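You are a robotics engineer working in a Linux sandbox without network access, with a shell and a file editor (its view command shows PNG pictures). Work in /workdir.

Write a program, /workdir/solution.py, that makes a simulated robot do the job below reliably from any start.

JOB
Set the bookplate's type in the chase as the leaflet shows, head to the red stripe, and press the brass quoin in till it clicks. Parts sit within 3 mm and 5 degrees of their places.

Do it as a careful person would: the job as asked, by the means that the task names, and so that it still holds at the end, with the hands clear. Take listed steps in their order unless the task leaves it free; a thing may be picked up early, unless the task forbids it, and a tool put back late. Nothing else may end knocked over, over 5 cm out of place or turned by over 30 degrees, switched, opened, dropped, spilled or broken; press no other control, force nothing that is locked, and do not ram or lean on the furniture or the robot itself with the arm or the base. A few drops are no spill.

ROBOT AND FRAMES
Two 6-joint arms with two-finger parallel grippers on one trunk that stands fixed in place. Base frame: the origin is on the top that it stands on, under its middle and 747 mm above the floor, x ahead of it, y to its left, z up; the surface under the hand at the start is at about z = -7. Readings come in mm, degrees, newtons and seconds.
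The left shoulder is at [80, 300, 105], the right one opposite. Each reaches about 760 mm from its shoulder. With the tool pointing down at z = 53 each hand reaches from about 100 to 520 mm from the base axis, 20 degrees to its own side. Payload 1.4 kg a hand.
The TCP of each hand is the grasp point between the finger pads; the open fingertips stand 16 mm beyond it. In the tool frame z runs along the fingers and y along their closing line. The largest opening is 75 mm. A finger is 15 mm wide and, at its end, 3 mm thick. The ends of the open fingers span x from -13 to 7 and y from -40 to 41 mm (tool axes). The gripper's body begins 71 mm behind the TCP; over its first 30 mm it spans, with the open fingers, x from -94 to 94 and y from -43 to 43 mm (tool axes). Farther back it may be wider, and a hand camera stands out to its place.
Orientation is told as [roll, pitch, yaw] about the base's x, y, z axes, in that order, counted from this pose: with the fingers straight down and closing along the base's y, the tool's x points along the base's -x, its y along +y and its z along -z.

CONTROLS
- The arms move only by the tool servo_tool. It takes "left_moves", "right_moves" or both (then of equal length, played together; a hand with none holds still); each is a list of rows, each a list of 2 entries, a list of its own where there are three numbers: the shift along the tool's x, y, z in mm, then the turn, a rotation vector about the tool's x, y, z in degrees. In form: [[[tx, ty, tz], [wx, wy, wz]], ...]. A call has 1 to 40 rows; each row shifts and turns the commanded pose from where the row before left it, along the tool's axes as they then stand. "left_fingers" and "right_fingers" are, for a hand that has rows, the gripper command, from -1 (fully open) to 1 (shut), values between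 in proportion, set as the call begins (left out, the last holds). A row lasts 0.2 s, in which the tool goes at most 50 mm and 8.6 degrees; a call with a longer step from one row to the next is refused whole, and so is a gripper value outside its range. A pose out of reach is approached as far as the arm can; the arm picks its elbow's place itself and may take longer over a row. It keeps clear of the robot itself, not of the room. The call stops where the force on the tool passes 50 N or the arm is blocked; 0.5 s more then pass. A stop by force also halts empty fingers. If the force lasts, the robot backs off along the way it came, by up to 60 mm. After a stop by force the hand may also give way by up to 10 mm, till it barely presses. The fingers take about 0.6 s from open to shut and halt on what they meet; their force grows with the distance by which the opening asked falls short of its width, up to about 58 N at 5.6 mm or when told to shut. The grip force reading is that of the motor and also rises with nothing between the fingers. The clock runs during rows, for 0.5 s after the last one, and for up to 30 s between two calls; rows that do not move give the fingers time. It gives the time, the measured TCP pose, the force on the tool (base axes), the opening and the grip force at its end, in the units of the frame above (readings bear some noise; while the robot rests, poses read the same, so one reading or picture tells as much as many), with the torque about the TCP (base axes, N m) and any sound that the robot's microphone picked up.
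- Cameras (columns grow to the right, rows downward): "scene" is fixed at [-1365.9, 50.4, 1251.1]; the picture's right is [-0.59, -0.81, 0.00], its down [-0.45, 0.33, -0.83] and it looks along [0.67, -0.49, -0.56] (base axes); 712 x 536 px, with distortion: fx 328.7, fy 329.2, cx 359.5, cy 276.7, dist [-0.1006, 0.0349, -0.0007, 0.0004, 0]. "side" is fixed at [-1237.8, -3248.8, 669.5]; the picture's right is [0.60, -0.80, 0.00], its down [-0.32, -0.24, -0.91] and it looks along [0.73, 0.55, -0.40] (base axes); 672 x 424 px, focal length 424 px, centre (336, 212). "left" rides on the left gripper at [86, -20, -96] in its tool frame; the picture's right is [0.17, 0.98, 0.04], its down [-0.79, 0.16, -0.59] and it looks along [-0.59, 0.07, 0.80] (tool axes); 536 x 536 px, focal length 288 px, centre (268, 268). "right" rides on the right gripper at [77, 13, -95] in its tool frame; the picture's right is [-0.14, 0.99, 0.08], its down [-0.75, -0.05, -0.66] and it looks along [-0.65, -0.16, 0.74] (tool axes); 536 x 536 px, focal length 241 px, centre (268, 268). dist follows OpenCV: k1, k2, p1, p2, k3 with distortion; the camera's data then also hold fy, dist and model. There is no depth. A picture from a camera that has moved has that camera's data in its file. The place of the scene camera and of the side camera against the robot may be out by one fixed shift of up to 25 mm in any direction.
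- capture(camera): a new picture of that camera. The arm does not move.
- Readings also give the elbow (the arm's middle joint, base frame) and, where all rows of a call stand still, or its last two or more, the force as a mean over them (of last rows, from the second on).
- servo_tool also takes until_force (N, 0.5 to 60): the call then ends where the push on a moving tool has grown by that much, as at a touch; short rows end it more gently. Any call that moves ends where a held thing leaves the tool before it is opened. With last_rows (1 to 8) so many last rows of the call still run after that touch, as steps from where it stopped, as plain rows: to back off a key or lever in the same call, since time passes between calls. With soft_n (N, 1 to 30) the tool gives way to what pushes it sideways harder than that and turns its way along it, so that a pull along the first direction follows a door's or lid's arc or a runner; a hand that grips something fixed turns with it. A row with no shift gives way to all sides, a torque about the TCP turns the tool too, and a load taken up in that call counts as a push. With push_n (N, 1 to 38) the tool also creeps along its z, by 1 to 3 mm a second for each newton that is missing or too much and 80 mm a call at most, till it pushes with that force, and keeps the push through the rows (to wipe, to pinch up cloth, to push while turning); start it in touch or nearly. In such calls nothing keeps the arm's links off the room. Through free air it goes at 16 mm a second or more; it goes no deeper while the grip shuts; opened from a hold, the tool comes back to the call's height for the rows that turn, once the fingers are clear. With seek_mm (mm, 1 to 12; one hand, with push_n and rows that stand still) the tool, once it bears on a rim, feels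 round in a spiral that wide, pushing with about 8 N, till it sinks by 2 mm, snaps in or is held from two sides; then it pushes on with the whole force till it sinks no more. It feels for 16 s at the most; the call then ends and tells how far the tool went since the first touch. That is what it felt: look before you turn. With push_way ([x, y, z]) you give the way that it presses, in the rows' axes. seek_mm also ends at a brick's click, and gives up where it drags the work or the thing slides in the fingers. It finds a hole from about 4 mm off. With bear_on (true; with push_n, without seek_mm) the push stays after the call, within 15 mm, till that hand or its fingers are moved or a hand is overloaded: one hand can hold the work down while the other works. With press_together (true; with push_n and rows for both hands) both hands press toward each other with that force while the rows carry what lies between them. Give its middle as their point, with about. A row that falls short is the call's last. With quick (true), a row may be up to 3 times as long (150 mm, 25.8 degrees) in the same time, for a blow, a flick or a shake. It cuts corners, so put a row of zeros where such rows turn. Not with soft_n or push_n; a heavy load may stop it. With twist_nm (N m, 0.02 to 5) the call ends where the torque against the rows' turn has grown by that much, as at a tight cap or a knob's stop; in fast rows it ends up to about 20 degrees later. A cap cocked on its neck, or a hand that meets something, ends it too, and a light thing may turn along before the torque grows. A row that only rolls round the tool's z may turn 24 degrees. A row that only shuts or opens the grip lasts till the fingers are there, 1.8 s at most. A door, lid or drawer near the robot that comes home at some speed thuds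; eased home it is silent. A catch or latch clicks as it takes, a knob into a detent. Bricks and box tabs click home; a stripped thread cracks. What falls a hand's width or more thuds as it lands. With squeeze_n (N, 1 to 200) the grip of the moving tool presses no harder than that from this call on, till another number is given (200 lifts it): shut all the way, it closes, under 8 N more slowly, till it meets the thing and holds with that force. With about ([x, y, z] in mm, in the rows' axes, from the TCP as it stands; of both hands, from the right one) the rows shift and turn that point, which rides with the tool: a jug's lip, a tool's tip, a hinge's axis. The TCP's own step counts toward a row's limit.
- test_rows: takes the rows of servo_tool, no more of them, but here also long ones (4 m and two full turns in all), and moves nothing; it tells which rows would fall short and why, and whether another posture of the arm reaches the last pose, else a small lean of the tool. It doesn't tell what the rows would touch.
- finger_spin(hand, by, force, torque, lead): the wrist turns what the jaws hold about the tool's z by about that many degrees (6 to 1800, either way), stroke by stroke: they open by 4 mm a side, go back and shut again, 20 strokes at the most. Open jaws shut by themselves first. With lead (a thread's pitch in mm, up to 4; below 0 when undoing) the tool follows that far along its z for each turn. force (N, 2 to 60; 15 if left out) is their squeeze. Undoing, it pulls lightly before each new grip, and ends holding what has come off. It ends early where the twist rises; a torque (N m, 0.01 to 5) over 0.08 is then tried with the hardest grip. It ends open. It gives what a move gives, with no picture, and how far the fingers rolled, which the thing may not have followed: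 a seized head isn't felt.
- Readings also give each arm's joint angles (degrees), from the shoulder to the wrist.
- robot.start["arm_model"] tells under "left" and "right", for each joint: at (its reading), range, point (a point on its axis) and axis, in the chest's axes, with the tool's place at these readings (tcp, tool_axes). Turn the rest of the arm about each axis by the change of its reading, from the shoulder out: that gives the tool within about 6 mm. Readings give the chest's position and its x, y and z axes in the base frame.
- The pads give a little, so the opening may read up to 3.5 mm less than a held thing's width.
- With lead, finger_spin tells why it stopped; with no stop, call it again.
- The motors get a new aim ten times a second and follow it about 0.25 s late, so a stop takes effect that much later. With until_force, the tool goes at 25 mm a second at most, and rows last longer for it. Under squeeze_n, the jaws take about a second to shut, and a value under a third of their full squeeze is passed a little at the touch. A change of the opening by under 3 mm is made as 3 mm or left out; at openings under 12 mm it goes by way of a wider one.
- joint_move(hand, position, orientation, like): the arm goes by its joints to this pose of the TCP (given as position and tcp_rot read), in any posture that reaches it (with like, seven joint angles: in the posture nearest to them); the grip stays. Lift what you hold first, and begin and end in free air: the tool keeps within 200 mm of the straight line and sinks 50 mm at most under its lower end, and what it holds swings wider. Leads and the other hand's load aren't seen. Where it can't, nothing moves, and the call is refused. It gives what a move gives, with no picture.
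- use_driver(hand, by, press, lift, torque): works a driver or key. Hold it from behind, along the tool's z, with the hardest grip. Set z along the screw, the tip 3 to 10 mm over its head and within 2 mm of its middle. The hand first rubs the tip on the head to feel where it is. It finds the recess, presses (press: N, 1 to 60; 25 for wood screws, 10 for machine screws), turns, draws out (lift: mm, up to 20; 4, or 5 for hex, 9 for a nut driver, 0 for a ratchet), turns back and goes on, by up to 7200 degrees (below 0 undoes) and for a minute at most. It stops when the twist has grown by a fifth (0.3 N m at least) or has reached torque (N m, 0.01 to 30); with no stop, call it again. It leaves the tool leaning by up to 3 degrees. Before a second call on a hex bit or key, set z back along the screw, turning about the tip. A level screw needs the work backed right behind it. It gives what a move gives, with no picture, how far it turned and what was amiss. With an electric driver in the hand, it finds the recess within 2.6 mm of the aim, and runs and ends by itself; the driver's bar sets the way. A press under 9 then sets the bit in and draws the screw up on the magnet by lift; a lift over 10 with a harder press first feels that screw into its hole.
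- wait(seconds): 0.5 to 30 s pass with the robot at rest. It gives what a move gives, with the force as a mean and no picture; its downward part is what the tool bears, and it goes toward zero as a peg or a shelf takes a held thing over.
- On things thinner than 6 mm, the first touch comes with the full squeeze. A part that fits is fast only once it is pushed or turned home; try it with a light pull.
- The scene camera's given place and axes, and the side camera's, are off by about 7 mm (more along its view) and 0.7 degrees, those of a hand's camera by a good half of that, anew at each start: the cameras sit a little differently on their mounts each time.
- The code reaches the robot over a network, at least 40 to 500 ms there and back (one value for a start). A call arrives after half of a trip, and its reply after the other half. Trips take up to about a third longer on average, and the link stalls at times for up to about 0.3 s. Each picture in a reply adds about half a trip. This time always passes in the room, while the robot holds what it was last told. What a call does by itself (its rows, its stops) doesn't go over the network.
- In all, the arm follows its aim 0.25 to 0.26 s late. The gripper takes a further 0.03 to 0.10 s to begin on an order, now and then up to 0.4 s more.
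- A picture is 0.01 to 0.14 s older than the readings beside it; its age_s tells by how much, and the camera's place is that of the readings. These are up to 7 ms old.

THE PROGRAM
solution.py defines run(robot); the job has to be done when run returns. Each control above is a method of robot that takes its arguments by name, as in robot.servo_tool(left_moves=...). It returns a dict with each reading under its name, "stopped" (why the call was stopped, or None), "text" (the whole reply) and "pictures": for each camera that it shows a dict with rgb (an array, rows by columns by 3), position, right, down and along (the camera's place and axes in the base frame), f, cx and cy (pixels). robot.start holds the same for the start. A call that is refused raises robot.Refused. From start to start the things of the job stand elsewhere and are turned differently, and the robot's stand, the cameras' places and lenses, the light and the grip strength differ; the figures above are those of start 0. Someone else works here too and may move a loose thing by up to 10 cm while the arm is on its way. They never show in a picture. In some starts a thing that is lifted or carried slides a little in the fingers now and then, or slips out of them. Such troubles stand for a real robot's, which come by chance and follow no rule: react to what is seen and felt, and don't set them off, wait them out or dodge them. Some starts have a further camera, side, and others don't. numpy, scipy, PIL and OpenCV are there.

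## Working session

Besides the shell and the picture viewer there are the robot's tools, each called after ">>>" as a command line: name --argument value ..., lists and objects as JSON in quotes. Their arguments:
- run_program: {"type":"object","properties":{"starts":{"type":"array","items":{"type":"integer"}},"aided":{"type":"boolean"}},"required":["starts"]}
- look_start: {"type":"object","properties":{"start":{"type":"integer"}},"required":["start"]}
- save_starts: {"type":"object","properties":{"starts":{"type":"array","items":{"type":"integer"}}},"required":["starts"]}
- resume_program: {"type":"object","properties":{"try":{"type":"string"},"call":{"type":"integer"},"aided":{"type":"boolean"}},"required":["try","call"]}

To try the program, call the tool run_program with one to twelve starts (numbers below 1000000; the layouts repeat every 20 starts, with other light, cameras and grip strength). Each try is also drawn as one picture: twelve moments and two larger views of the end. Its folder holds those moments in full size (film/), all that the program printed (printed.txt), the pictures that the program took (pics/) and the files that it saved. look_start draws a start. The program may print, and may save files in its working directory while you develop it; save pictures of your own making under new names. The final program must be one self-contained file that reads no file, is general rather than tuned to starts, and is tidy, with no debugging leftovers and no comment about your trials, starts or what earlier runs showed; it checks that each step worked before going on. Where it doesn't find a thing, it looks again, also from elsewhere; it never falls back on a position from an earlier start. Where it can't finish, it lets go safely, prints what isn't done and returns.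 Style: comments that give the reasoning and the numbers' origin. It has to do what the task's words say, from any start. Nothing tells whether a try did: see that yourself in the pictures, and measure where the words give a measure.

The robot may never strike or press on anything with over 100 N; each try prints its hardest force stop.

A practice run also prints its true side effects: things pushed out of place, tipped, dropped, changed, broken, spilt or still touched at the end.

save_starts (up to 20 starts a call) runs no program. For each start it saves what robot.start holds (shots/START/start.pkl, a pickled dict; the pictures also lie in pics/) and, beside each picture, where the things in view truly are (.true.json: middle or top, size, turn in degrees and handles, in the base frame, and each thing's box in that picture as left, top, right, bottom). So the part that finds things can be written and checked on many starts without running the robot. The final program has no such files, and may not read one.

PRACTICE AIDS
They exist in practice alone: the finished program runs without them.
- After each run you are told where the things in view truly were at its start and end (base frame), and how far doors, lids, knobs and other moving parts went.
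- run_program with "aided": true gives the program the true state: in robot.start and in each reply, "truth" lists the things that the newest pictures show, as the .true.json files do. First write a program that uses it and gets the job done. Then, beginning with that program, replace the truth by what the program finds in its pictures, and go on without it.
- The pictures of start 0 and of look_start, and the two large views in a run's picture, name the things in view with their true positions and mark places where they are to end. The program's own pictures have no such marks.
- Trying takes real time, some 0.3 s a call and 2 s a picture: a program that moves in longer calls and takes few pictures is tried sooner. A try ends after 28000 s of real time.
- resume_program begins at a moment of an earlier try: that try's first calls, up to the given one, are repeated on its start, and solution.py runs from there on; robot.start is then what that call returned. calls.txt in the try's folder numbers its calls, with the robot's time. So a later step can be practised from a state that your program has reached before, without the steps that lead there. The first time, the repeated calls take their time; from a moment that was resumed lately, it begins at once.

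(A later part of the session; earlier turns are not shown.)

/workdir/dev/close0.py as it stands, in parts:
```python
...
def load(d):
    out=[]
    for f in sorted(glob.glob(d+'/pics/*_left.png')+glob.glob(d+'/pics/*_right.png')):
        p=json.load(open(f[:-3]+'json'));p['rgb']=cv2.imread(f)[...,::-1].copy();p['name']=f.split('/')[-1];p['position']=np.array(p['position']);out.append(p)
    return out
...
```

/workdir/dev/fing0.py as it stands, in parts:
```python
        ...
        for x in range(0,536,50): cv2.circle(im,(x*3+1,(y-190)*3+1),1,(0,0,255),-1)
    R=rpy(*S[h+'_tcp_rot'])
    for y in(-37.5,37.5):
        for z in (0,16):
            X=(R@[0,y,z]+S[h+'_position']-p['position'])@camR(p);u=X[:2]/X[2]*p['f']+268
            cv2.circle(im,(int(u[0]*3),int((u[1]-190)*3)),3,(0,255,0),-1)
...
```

View /workdir/pics/m.png

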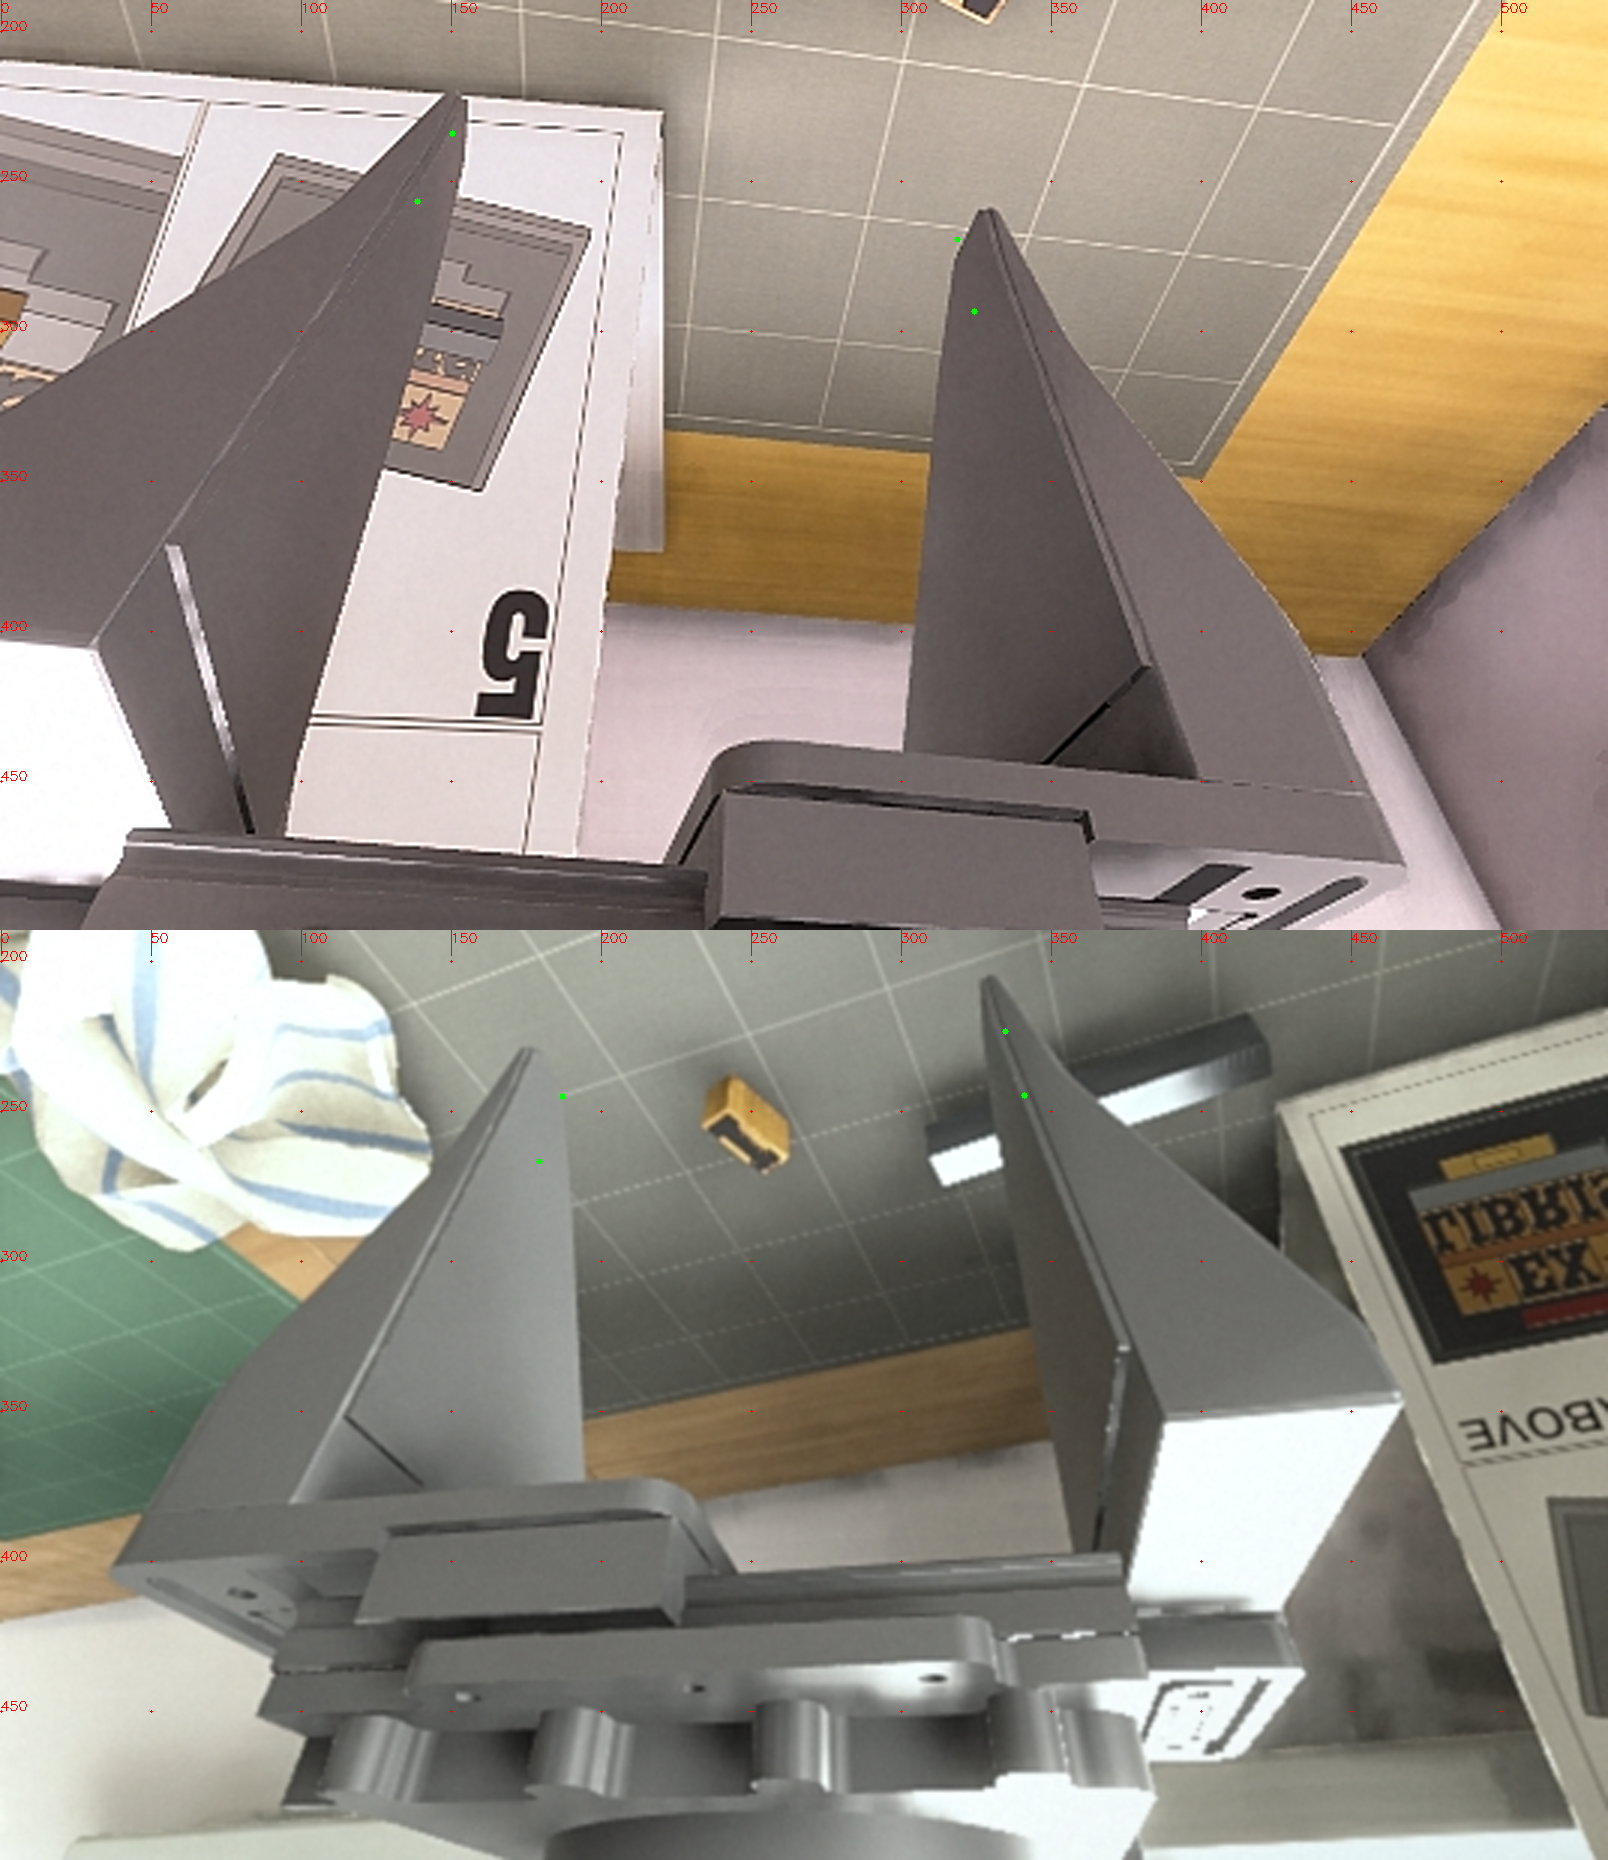

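```bash
mkdir -p /workdir/dev/src && cd /workdir/dev && cat > src/10_geometry.py <<'E'
import itertools

import cv2
import numpy as np
from scipy import fft, ndimage
from scipy.optimize import least_squares
from scipy.spatial.transform import Rotation


class Trouble(Exception):
    """A step did not work. Whoever catches this looks again and tries anew."""


# ======================================================================================
# Poses: 4 x 4 matrices, mm and degrees. "World" is the base frame with z = 0 on the mat.
# ======================================================================================

def turn(axis, degrees):
    """Turn about x (0), y (1) or z (2); an array of angles gives an array of poses."""
    angle = np.radians(degrees)
    pose = np.zeros(np.shape(angle) + (4, 4))
    i, j = (axis + 1) % 3, (axis + 2) % 3
    pose[..., 3, 3] = pose[..., axis, axis] = 1
    pose[..., i, i] = pose[..., j, j] = np.cos(angle)
    pose[..., j, i] = np.sin(angle)
    pose[..., i, j] = -pose[..., j, i]
    return pose


def shift(x=0.0, y=0.0, z=0.0):
    pose = np.eye(4)
    pose[:3, 3] = x, y, z
    return pose


def flat(x, y, z, yaw):
    return shift(x, y, z) @ turn(2, yaw)


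def from_vector(vector):
    """Pose from a shift (3 numbers) and a rotation vector (3 numbers)."""
    pose = shift(*vector[:3])
    pose[:3, :3] = cv2.Rodrigues(np.radians(np.asarray(vector[3:6], float)))[0]
    return pose


def to_vector(pose):
    return np.r_[pose[:3, 3], Rotation.from_matrix(pose[:3, :3]).as_rotvec(degrees=True)]


inv = np.linalg.inv


def norm(vectors):
    return np.linalg.norm(vectors, axis=-1)


def carry(pose, points):
    """Points given in the pose's own axes, expressed in its parent's."""
    return np.asarray(points, float) @ pose[:3, :3].T + pose[:3, 3]


def yaw_of(pose):
    return np.degrees(np.arctan2(pose[1, 0], pose[0, 0]))


def wrap(value, period=360.0):
    return (value + period / 2) % period - period / 2


def apart(a, b):
    """Distance and angle between two poses."""
    step = to_vector(inv(a) @ b)
    return norm(step[:3]), norm(step[3:])


def between(a, b, mm, degrees):
    """Poses along the straight way from a to b (without a), in steps no longer than given."""
    step = to_vector(inv(a) @ b)
    count = int(max(1, np.ceil(norm(step[:3]) / mm), np.ceil(norm(step[3:]) / degrees)))
    return [a @ from_vector(step * (i + 1) / count) for i in range(count)]


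# ======================================================================================
# Kinematics. The lengths are those of robot.start["arm_model"] with the upper arm
# upright, the forearm level and the tool down. Both arms use the same signs here.
# ======================================================================================

SIDE = {"left": 1, "right": -1}
TOOL_DOWN = np.diag([-1.0, 1.0, -1.0, 1.0])
SHOULDER_OUT, UPPER_ARM, FOREARM, WRIST_LINK = 20.0, 264.0, (245.0, 0.0, 60.0), 74.0
WRIST_TO_TCP = (-44.0, 0.0, -166.3)
# The ranges of arm_model, less a degree; the first joint never needs to face backward.
JOINT_RANGE = np.array([[-135, 135], [-87, 117], [15, 174], [-87, 87], [-87, 87], [-117, 117]], float)


def foot_of(side):
    return np.array([60.0, 300.0 * SIDE[side], 105.0])


def link_poses(side, joints):
    """Frames at shoulder, elbow, both wrist joints and TCP, for one or many postures."""
    q = np.moveaxis(np.asarray(joints, float), -1, 0)
    shoulder = shift(*foot_of(side)) @ turn(2, q[0]) @ shift(SHOULDER_OUT) @ turn(1, q[1])
    elbow = shoulder @ shift(z=UPPER_ARM) @ turn(1, q[2] - 90)
    pitch = elbow @ shift(*FOREARM) @ turn(1, q[3] - 90)
    wrist = pitch @ shift(z=-WRIST_LINK) @ turn(0, q[4])
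    return shoulder, elbow, pitch, wrist, wrist @ turn(2, q[5]) @ shift(*WRIST_TO_TCP) @ TOOL_DOWN


def forward(side, joints):
    return link_poses(side, joints)[-1]


def inverse(side, pose):
    """The elbow-up posture for one or many TCP poses; NaN where the arm is too short."""
    hand = pose @ TOOL_DOWN
    wrist = (hand @ inv(shift(*WRIST_TO_TCP)))[..., :3, 3] - foot_of(side)
    swing = np.arctan2(wrist[..., 1], wrist[..., 0])
    rest = turn(2, -np.degrees(swing)) @ hand
    lean = np.arctan2(rest[..., 0, 2], rest[..., 2, 2])
    tilt = np.arcsin(np.clip(-rest[..., 1, 2], -1, 1))
    spin = np.arctan2(rest[..., 1, 0], rest[..., 1, 1])
    out = norm(wrist[..., :2]) - SHOULDER_OUT + WRIST_LINK * np.sin(lean)
    up = wrist[..., 2] + WRIST_LINK * np.cos(lean)
    span, fore = np.hypot(out, up), norm(FOREARM)
    with np.errstate(invalid="ignore"):
        shoulder = np.arctan2(out, up) - np.arccos((UPPER_ARM**2 + span**2 - fore**2) / (2 * UPPER_ARM * span))
        elbow = np.arccos((span**2 - UPPER_ARM**2 - fore**2) / (2 * UPPER_ARM * fore))
    elbow = elbow + np.arctan2(FOREARM[2], FOREARM[0])
    return np.degrees(np.stack([swing, shoulder, elbow, lean - shoulder - elbow + np.pi, tilt, spin], -1))


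def joint_room(joints):
    """Degrees left to the nearest joint limit; below zero out of reach."""
    room = np.minimum(joints - JOINT_RANGE[:, 0], JOINT_RANGE[:, 1] - joints).min(-1)
    return np.nan_to_num(room, nan=-99.0)


def gravity_torque(side, joints):
    """Weight's torque (N m) on joints 2 to 5. The masses are rough: the calibration
    fits a factor to each torque."""
    frames = link_poses(side, joints)
    at = [frame[..., :3, 3] for frame in frames[:4]]
    hand = at[3] - 70 * frames[3][..., :3, 2]
    lumps = [(1.3, (at[0] + at[1]) / 2), (1.0, (at[1] + at[2]) / 2), (0.9, at[3]), (0.8, hand)]
    torques = []
    for joint in range(4):
        axis = frames[joint][..., :3, 1 if joint < 3 else 0]
        lever = sum(mass * (centre - at[joint]) for mass, centre in lumps[joint:])
        torques.append((lever[..., 0] * axis[..., 1] - lever[..., 1] * axis[..., 0]) * 0.00981)
    return np.stack(torques, -1)


E
cat > src/20_view.py <<'E'
# ======================================================================================
# Pictures, and the cutting mat's grid as a measuring target
# ======================================================================================

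# The grey mat is ruled in 13 by 19 cells over 680 by 960 mm (measured against the arms' travel).
GRID_PITCH = np.array([680 / 13, 960 / 19])


class View:
    """One picture. `pose` is the camera's (x right, y down, z along) in the world."""

    def __init__(self, picture):
        self.rgb = np.ascontiguousarray(picture["rgb"], np.uint8)
        self.focal = float(picture["f"])
        self.centre = np.array([picture["cx"], picture["cy"]], float) - 0.5  # counted in pixel middles
        self.size = np.array(self.rgb.shape[1::-1])
        u, _, v = np.linalg.svd(np.c_[picture["right"], picture["down"], picture["along"]])
        self.told_pose = shift(*picture["position"])
        self.told_pose[:3, :3] = u @ v
        self.pose = self.told_pose
        self.open_sight = np.ones(self.rgb.shape[:2], np.uint8)  # 0 where the own hand hides the room
        self.on_grid = False

    @property
    def eye(self):
        return self.pose[:3, 3]

    def project(self, points):
        local = (np.asarray(points, float) - self.eye) @ self.pose[:3, :3]
        return local[..., :2] / np.maximum(local[..., 2:], 1.0) * self.focal + self.centre

    def rays(self, pixels):
        """Directions in the camera's own axes."""
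        slope = (np.asarray(pixels, float) - self.centre) / self.focal
        return np.concatenate([slope, np.ones(slope.shape[:-1] + (1,))], -1)

    def on_plane(self, pixels, height):
        rays = self.rays(pixels) @ self.pose[:3, :3].T
        return self.eye + rays * ((height - self.eye[2]) / np.minimum(rays[..., 2:], -1e-3))

    def shows(self, points, border=3):
        """Which points lie inside the picture and are not behind the own hand."""
        pixels = self.project(points)
        inside = ((pixels > border) & (pixels < self.size - 1 - border)).all(-1)
        index = np.clip(np.round(pixels), 0, self.size - 1).astype(int)
        return inside & (self.open_sight[index[..., 1], index[..., 0]] > 0)


def sample(image, pixels):
    """Image values at an array (rows, columns, 2) of pixel positions."""
    where = np.clip(pixels, -1e4, 1e4).astype(np.float32)
    return cv2.remap(image, where, None, cv2.INTER_LINEAR, borderMode=cv2.BORDER_REPLICATE)


def ridge_points(rgb):
    """Pixels on thin light lines with the same ground to either side: mask, exact places, normals."""
    grey = cv2.GaussianBlur(np.log(rgb.mean(2, dtype=np.float32) + 20), (0, 0), 1.1)
    first, second = np.float32([[-0.5, 0, 0.5]]), np.float32([[1, -2, 1]])
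    gx, gy, xx, yy = (cv2.filter2D(grey, -1, k) for k in (first, first.T, second, second.T))
    xy = cv2.filter2D(gx, -1, first.T)
    a, b = (cv2.GaussianBlur(v, (0, 0), 1.0) for v in (yy - xx, -2 * xy))
    angle = 0.5 * np.arctan2(b, a)
    nx, ny = np.cos(angle), np.sin(angle)
    bend = -(xx * nx * nx + 2 * xy * nx * ny + yy * ny * ny)
    to_crest = (gx * nx + gy * ny) / np.maximum(bend, 1e-6)
    pixels, normal = np.dstack(np.indices(grey.shape)[::-1]), np.dstack([nx, ny])
    one, other = sample(grey, pixels - 3.5 * normal), sample(grey, pixels + 3.5 * normal)
    rise = grey - np.maximum(one, other)
    # The thresholds lie just over the grain; the lines are 3 to 20 % lighter than the mat.
    mask = ((bend > 0.003) & (abs(to_crest) < 0.7) & (rise > 0.012)
            & (abs(one - other) < 0.03 + 0.5 * rise) & (np.hypot(a, b) > 0.0015))
    mask[:4] = mask[-4:] = mask[:, :4] = mask[:, -4:] = False
    return mask, pixels + to_crest[..., None] * normal, angle


def line_pieces(view):
    """Straight pieces of the grey mat's ruling, as (count, 2 ends, 2) pixels."""
    mask, places, angle = ridge_points(view.rgb)
    mask &= view.open_sight > 0
    runs = []
    for direction in np.arange(8) * np.pi / 8:
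        alike = mask & (np.cos(2 * (angle - direction)) > 0.72)
        _, labels, stats, _ = cv2.connectedComponentsWithStats(alike.astype(np.uint8))
        for label in 1 + np.nonzero(stats[1:, 4] >= 12)[0]:
            x, y, w, h = stats[label, :4]
            rows, columns = np.nonzero(labels[y:y + h, x:x + w] == label)
            runs.append((rows + y, columns + x))
    used = np.zeros(mask.shape, bool)
    pieces = []
    for run in sorted(runs, key=lambda r: -len(r[0])):
        red, green, blue = view.rgb[run].mean(0) + 10
        # The green mat next door has a ruling of its own, and wood has a grain.
        if used[run].mean() > 0.3 or green > 1.27 * red or red > 1.7 * blue:
            continue
        middle = places[run].mean(0)
        spread, axes = np.linalg.eigh(np.cov((places[run] - middle).T))
        half = np.sqrt(3 * spread[1]) * axes[:, 1]
        if spread[0] < 0.35**2 and norm(half) > 5.5:
            used[run] = True
            pieces.append([middle - half, middle + half])
    return np.reshape(pieces, (-1, 2, 2))


def steep_pieces(view, pose):
    """Rays to the ends of the line pieces that the camera looks down on, and their lengths."""
    rays = view.rays(view.pieces)
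    steep = ((rays @ pose[2, :3]) / norm(rays)).max(1, initial=-1) < -0.35
    return rays[steep], norm(view.pieces[steep, 0] - view.pieces[steep, 1])


def search_grid(view, guess):
    """A first camera pose in the grid's axes, from a guess that may be 8 degrees and a
    fifth of the height out. It holds but for quarter turns and whole cells; of those it
    takes the nearest to the guess."""
    rays, length = steep_pieces(view, guess)
    if len(rays) < 8:
        return None
    planes = np.cross(rays[:, 0], rays[:, 1])
    planes /= norm(planes)[:, None]
    # With the right tilt all lines run along two directions that are square to each other.
    best = (0.0, guess)
    for a, b in itertools.product(np.arange(-8.0, 8.1), repeat=2):
        tilted = from_vector([0, 0, 0, a, b, 0]) @ guess
        heading = np.degrees(np.arctan2(planes @ tilted[1, :3], planes @ tilted[0, :3]))
        votes = np.exp(-(wrap(heading[:, None] - heading, 90) / 1.2) ** 2) @ length
        if votes.max() > best[0]:
            best = (votes.max(), turn(2, -wrap(heading[votes.argmax()], 90)) @ tilted)
    normals = planes @ best[1][:3, :3].T
    family, each = (abs(normals[:, 1]) > abs(normals[:, 0])).astype(int), np.arange(len(rays))
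    fair = abs(normals[each, 1 - family]) < 0.04

    def askew(vector):
        return ((normals @ from_vector(np.r_[0, 0, 0, vector])[:3, :3].T)[each, 1 - family] * length)[fair]

    fix = least_squares(lambda v: np.r_[askew(v), 0.1 * v], np.zeros(3), loss="cauchy", f_scale=0.3).x
    pose = from_vector(np.r_[0, 0, 0, fix]) @ best[1]
    # At the right height the lines repeat with the pitch; their phase gives the position.
    world = rays @ pose[:3, :3].T
    slope = (world[each, :, family] / -world[..., 2]).mean(1)
    heights = guess[2, 3] * np.arange(0.8, 1.2, 0.002)
    waves = np.array([(length * fair * (family == k)) @ np.exp(2j * np.pi * np.outer(slope, heights) / GRID_PITCH[k])
                      for k in (0, 1)])
    peak = abs(waves).sum(0).argmax()
    phase = -np.angle(waves[:, peak]) / (2 * np.pi) * GRID_PITCH
    pose[:3, 3] = *(guess[:2, 3] + wrap(phase - guess[:2, 3], GRID_PITCH)), heights[peak]
    return pose


def refine_on_grid(view, start, trust):
    """Camera pose in the grid's axes from a start within a few mm, and the length of the
    lines that bear it out (pixels, in the poorer direction). `trust` is the start's
    spread (mm, degrees); it decides where the lines leave something open."""
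    rays, length = steep_pieces(view, start)
    if len(rays) < 6:
        return start, 0.0
    each, pose = np.arange(len(rays)), start
    stiffness = 1 / np.repeat(trust, 3) ** 2
    for scale in (6.0, 3.0, 1.5, 0.8, 0.4, 0.3, 0.3):  # pixels; narrowing sheds the strays
        world = rays @ pose[:3, :3].T
        ends = pose[:2, 3] + world[..., :2] * (pose[2, 3] / -world[..., 2:])
        family = abs(ends[:, 0] - ends[:, 1]).argmin(1)
        line = np.round(ends[each, :, family].mean(1) / GRID_PITCH[family]) * GRID_PITCH[family]
        # Each line spans a plane with the eye; a piece's ends should lie in it.
        plane = np.zeros((len(rays), 3))
        plane[each, family], plane[:, 2] = pose[2, 3], line - pose[family, 3]
        pixels = (view.focal / norm(plane @ pose[:3, :2]))[:, None]
        miss = (world * plane[:, None]).sum(2) * pixels
        by_shift = np.zeros(world.shape)
        by_shift[each, :, family], by_shift[..., 2] = -world[..., 2], world[each, :, family]
        slopes = np.concatenate([by_shift, np.radians(np.cross(world, plane[:, None]))], 2) * pixels[..., None]
        # A piece of 30 pixels is placed to about 0.2 pixels.
        weight = length / 30 / (1 + (miss**2).max(1) / scale**2) ** 2 / max(0.2, scale / 3) ** 2
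        moved = np.r_[pose[:3, 3] - start[:3, 3], to_vector(pose @ inv(start))[3:]]
        step = np.linalg.solve(np.einsum("n,nki,nkj->ij", weight, slopes, slopes) + np.diag(stiffness),
                               -np.einsum("n,nki,nk->i", weight, slopes, miss) - stiffness * moved)
        pose = shift(*pose[:3, 3]) @ from_vector(step) @ shift(*-pose[:3, 3]) @ pose
    good = abs(miss).max(1) < 0.7
    return pose, min(length[good & (family == k)].sum() for k in (0, 1))


E
cat > src/30_edges.py <<'E'
# ======================================================================================
# Wire models and how they are fitted to a picture's edges
# ======================================================================================

class Shape:
    """Edges cut into short pieces, with the solid boxes that can hide them.

    A row of `pieces` holds five vectors: middle, half length, the normals of the two faces
    that meet there (seen if one of them is), and the way to the darker side (zero: unknown).
    """

    def __init__(self):
        self.pieces = np.zeros((0, 5, 3))
        self.boxes = np.zeros((0, 2, 3))

    def line(self, a, b, faces=((0, 0, 1), (0, 0, 1)), dark=(0, 0, 0), step=4.0):
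        a, b = np.array(a, float), np.array(b, float)
        count = max(1, round(norm(b - a) / step))
        rows = np.zeros((count, 5, 3))
        rows[:, 0] = a + np.outer((np.arange(count) + 0.5) / count, b - a)
        rows[:, 1:] = (b - a) / count / 2, *faces, dark
        self.pieces = np.concatenate([self.pieces, rows])
        return self

    def solid(self, low, high):
        self.boxes = np.concatenate([self.boxes, [[low, high]]])
        return self

    def box(self, low, high, step=4.0):
        ends, unit = np.array([low, high], float), np.eye(3)
        for along, (m, n) in itertools.product(range(3), itertools.product((0, 1), repeat=2)):
            i, j = (along + 1) % 3, (along + 2) % 3
            edge = ends.copy()
            edge[:, i], edge[:, j] = ends[m, i], ends[n, j]
            self.line(*edge, faces=(unit[i] * (2 * m - 1), unit[j] * (2 * n - 1)), step=step)
        return self.solid(low, high)

    def scaled(self, factor):
        other = Shape()
        other.pieces, other.boxes = self.pieces.copy(), self.boxes * factor
        other.pieces[:, :2] *= factor
        return other


def hidden_by(boxes, pose, points, eye):
    """Which points the boxes (in `pose`) hide from the eye. The boxes are shrunk by 0.2 mm
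    so that they do not hide their own edges."""
    back = inv(pose)
    start = carry(back, points)[:, None]
    way = carry(back, eye) - start + 1e-9
    one, other = (boxes[:, 0] + 0.2 - start) / way, (boxes[:, 1] - 0.2 - start) / way
    enters, leaves = np.minimum(one, other).max(2), np.maximum(one, other).min(2)
    return ((enters < leaves) & (leaves > 0) & (enters < 1)).any(1)


def visible_pieces(view, shape, pose, others=()):
    """The shape's pieces that this view shows; `others` are (shape, pose) that may hide them."""
    sight = carry(inv(pose), view.eye) - shape.pieces[:, 0]
    facing = np.einsum("nfk,nk->nf", shape.pieces[:, 2:4], sight) / norm(sight)[:, None]
    pieces = shape.pieces[facing.max(1) > 0.08]
    points = carry(pose, pieces[:, 0])
    seen = view.shows(points)
    for solid, place in ((shape, pose), *others):
        seen &= ~hidden_by(solid.boxes, place, points, view.eye)
    return pieces[seen]


def edge_candidates(view, pieces, pose, reach):
    """Across each piece, the four clearest edges within `reach` pixels.
    Gives the pieces' pixels, their normals, the edges' offsets and their clearness (0 to 1)."""
    middle = view.project(carry(pose, pieces[:, 0]))
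    half = view.project(carry(pose, pieces[:, 0] + pieces[:, 1])) - middle
    normal = half[:, ::-1] * [1, -1] / np.maximum(norm(half), 1e-6)[:, None]
    across, along = np.arange(-reach - 2, reach + 2.1, 0.5), np.linspace(-0.8, 0.8, 5)
    spots = (middle[:, None, None] + along[:, None, None] * half[:, None, None]
             + across[:, None] * normal[:, None, None])
    profile = sample(view.rgb, spots.reshape(len(pieces), -1, 2)).reshape(len(pieces), 5, -1, 3).mean(1)
    slope = 2 * ndimage.gaussian_filter1d(profile, 1.3, axis=1, order=1, mode="nearest")
    steepness = norm(slope) / np.sqrt(3)
    darker = np.sign(((view.project(carry(pose, pieces[:, 0] + pieces[:, 4])) - middle) * normal).sum(1))
    contrast = steepness / (profile.mean(2) + 25)
    # A slope of 1.5 % a pixel stands clear of the grain. Sharpening leaves weaker false
    # edges two pixels beside a strong one; the second factor takes those down.
    clear = contrast**2 / (contrast**2 + 0.015**2)
    clear *= (steepness / (ndimage.maximum_filter1d(steepness, 11, axis=1) + 1e-6)) ** 2
    clear *= slope.sum(2) * darker[:, None] <= 0
    before, here, after = steepness[:, :-2], steepness[:, 1:-1], steepness[:, 2:]
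    clear = clear[:, 1:-1] * ((here > before) & (here >= after))
    offset = across[1:-1] + 0.25 * np.clip((after - before) / np.maximum(2 * here - before - after, 1e-6), -1, 1)
    best = np.argsort(-clear, axis=1)[:, :4]
    return middle, normal, np.take_along_axis(offset, best, 1), np.take_along_axis(clear, best, 1)


class Fit:
    """A fitted pose and size factor, the share of the edge pieces that found an edge, and their number."""

    def __init__(self, pose, size, score, count):
        self.pose, self.size, self.score, self.count = pose, size, score, count


def fit_edges(views, shape, guess, spread, reach=4.0, others=()):
    """Fit a shape's pose to the edges in one or more views.

    `spread` tells how far the guess may be out: shifts and turns in the shape's own axes,
    then the size (0.01 is 1 %). Each piece is drawn to all edges near it, the more the
    nearer, within a window that narrows; so a wrong edge beside the right one does no harm.
    """
    spread = np.maximum(np.asarray(spread, float), 1e-5)
    state, score, count = np.zeros(7), 0.0, 0

    def posed(vector):
        return guess @ from_vector(vector) @ np.diag([1 + vector[6]] * 3 + [1])

    for window in (reach, min(reach, 2.0)):
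        pose, found = posed(state), []
        for view in views:
            pieces = visible_pieces(view, shape, pose, others)
            if len(pieces):
                middle, normal, offset, clear = edge_candidates(view, pieces, pose, window)
                slopes = [((view.project(carry(posed(state + 1e-3 * unit), pieces[:, 0])) - middle) * normal).sum(1)
                          for unit in np.eye(7)]
                found.append((np.transpose(slopes) * 1e3, offset, clear))
        if not found:
            return Fit(guess, 1.0, 0.0, 0)
        slopes, offset, clear = (np.concatenate(column) for column in zip(*found))
        step = np.zeros(7)
        for width in np.geomspace(0.6 * window, 0.45, 12):
            pull = clear * np.exp(-0.5 * ((offset - (slopes @ step)[:, None]) / width) ** 2)
            pull /= (pull.sum(1, keepdims=True) + 0.25) * width**2  # 0.25: the odds that the edge is not there
            step = np.linalg.solve((slopes.T * pull.sum(1)) @ slopes + np.diag(spread**-2.0),
                                   slopes.T @ (pull * offset).sum(1) - state / spread**2)
        state = state + step
        hits = (clear * np.exp(-0.5 * ((offset - (slopes @ step)[:, None]) / 0.7) ** 2)).max(1)
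        score, count = hits.mean(), len(hits)
    return Fit(guess @ from_vector(state), 1 + state[6], score, count)


E
cat > lib.py <<'E'
import glob as _g, pickle, json, time, sys
for _f in sorted(_g.glob('/workdir/dev/src/*.py')): exec(compile(open(_f).read(),_f,'exec'))
np.set_printoptions(precision=2,suppress=True,linewidth=170)
def read_pose(r,h):
    a=r[h+'_tcp_rot'];return shift(*r[h+'_position'])@turn(2,a[2])@turn(1,a[1])@turn(0,a[0])@TOOL_DOWN
def draw(view,items,z=2,box=None):
    im=cv2.resize(view.rgb[...,::-1],None,fx=z,fy=z,interpolation=cv2.INTER_CUBIC)
    for k,(sh,pose) in enumerate(items):
        P=visible_pieces(view,sh,pose,[it for j,it in enumerate(items) if j!=k])
        for a,b in zip(view.project(carry(pose,P[:,0]-.5*P[:,1])),view.project(carry(pose,P[:,0]+.5*P[:,1]))):
            cv2.line(im,tuple(np.int32(((a+.5)*z-.5)*16)),tuple(np.int32(((b+.5)*z-.5)*16)),(0,255,0),1,cv2.LINE_AA,4)
    if box is not None:
        c,r=box;c=np.clip(np.int32(c),r,536-r);im=im[(c[1]-r)*z:(c[1]+r)*z,(c[0]-r)*z:(c[0]+r)*z]
    return im[::-1,::-1].copy()
def sheet(ims,cols,name='m',labels=None):
    ims=[i.copy() for i in ims]
    if labels:
        for i,l in zip(ims,labels): cv2.putText(i,str(l),(3,14),0,.45,(0,0,0),3);cv2.putText(i,str(l),(3,14),0,.45,(0,255,255),1)
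    H=max(i.shape[0] for i in ims);W=max(i.shape[1] for i in ims)
    ims=[cv2.copyMakeBorder(i,0,H-i.shape[0],0,W-i.shape[1],0) for i in ims]
    while len(ims)%cols: ims.append(ims[0]*0)
    cv2.imwrite('/workdir/pics/'+name+'.png',np.vstack([np.hstack(ims[i:i+cols]) for i in range(0,len(ims),cols)]))
E
cat > fing1.py <<'E'
from lib import *
def hv(s,h):
    S=pickle.load(open(f'/workdir/shots/{s}/start.pkl','rb'));v=View(S['pictures'][h]);v.pose=inv(read_pose(S,h))@v.told_pose;v.nom=v.pose.copy();v.op=S[h+'_opening'];return v
if __name__=='__main__':
    V=[hv(18,'left'),hv(1000,'right')]
    # name: (-y in im1, +y in im1, -y in im2, +y in im2)
    A={'tipin':[(460,92),(982,210),(535,1049),(982,978)],'tipout':[(447,95),(997,211),(520,1048),(996,978)],'tipfar':[(466,135),(957,258),(558,1092),(983,1025)],
    'pad':[(178,545),(1143,665),(349,1416),(1119,1347)],'knee':[(335,205),(1072,350),(440,1165),(1072,1075)],'hip':[None,(1290,615),(232,1372),None],'basein':[(95,650),None,None,None]}
    N=list(A)[:6]
    def res(x):
        o=[]
        for k,v in enumerate(V): v.pose=v.nom@from_vector(x[18+6*k:24+6*k]);o+=list(x[18+6*k:24+6*k]/[2.5,2.5,5,.3,.3,.3])
        for i,n in enumerate(N):
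            p=x[3*i:3*i+3]
            if n in('tipin','tipfar','pad'): o.append(p[1]*20)
            for j,uv in enumerate(A[n]):
                if uv is None: continue
                sg=(-1,1)[j%2];o+=list(V[j//2].project([p[0],sg*(37.5+p[1]),p[2]])-[uv[0]/3-.33,(uv[1]-930*(j//2))/3+190-.33])
        return np.array(o)
    o=least_squares(res,np.zeros(30),loss='soft_l1');print(dict(zip(N,o.x[:18].reshape(6,3))),o.x[18:],o.fun)
E
python3 fing1.py
```

```text
{'tipin': array([ 7.55, -0.  , 17.31]), 'tipout': array([10.1 ,  0.48, 13.21]), 'tipfar': array([-2.19, -0.01, 18.4 ]), 'pad': array([ 12.4 ,   0.01, -53.2 ]), 'knee': array([ 10.31,   5.2 , -12.69]), 'hip': array([  9.32,  20.82, -43.85])} [-0.11 -2.    1.59  0.01 -0.31 -0.17  0.19  1.94 -1.2   0.11  0.72  0.05] [-0.04 -0.8   0.32  0.03 -1.04 -0.56  0.08  0.78 -0.24  0.37  2.4   0.17 -0.07 -0.05  0.62  0.08 -0.14  0.27 -0.5   2.26 -0.18  0.29 -0.91  0.02  0.94  0.19  0.7   0.01
 -0.46 -0.11 -2.34  4.55 -0.03 -1.41  0.5  -1.2   2.05  0.04  0.18  0.89 -0.51  0.41  1.16 -0.19  1.12 -1.25 -0.56 -1.71 -0.2   0.05 -0.09  0.32 -0.52 -1.19  0.68 -0.2
 -0.53 -0.25  0.68]
```

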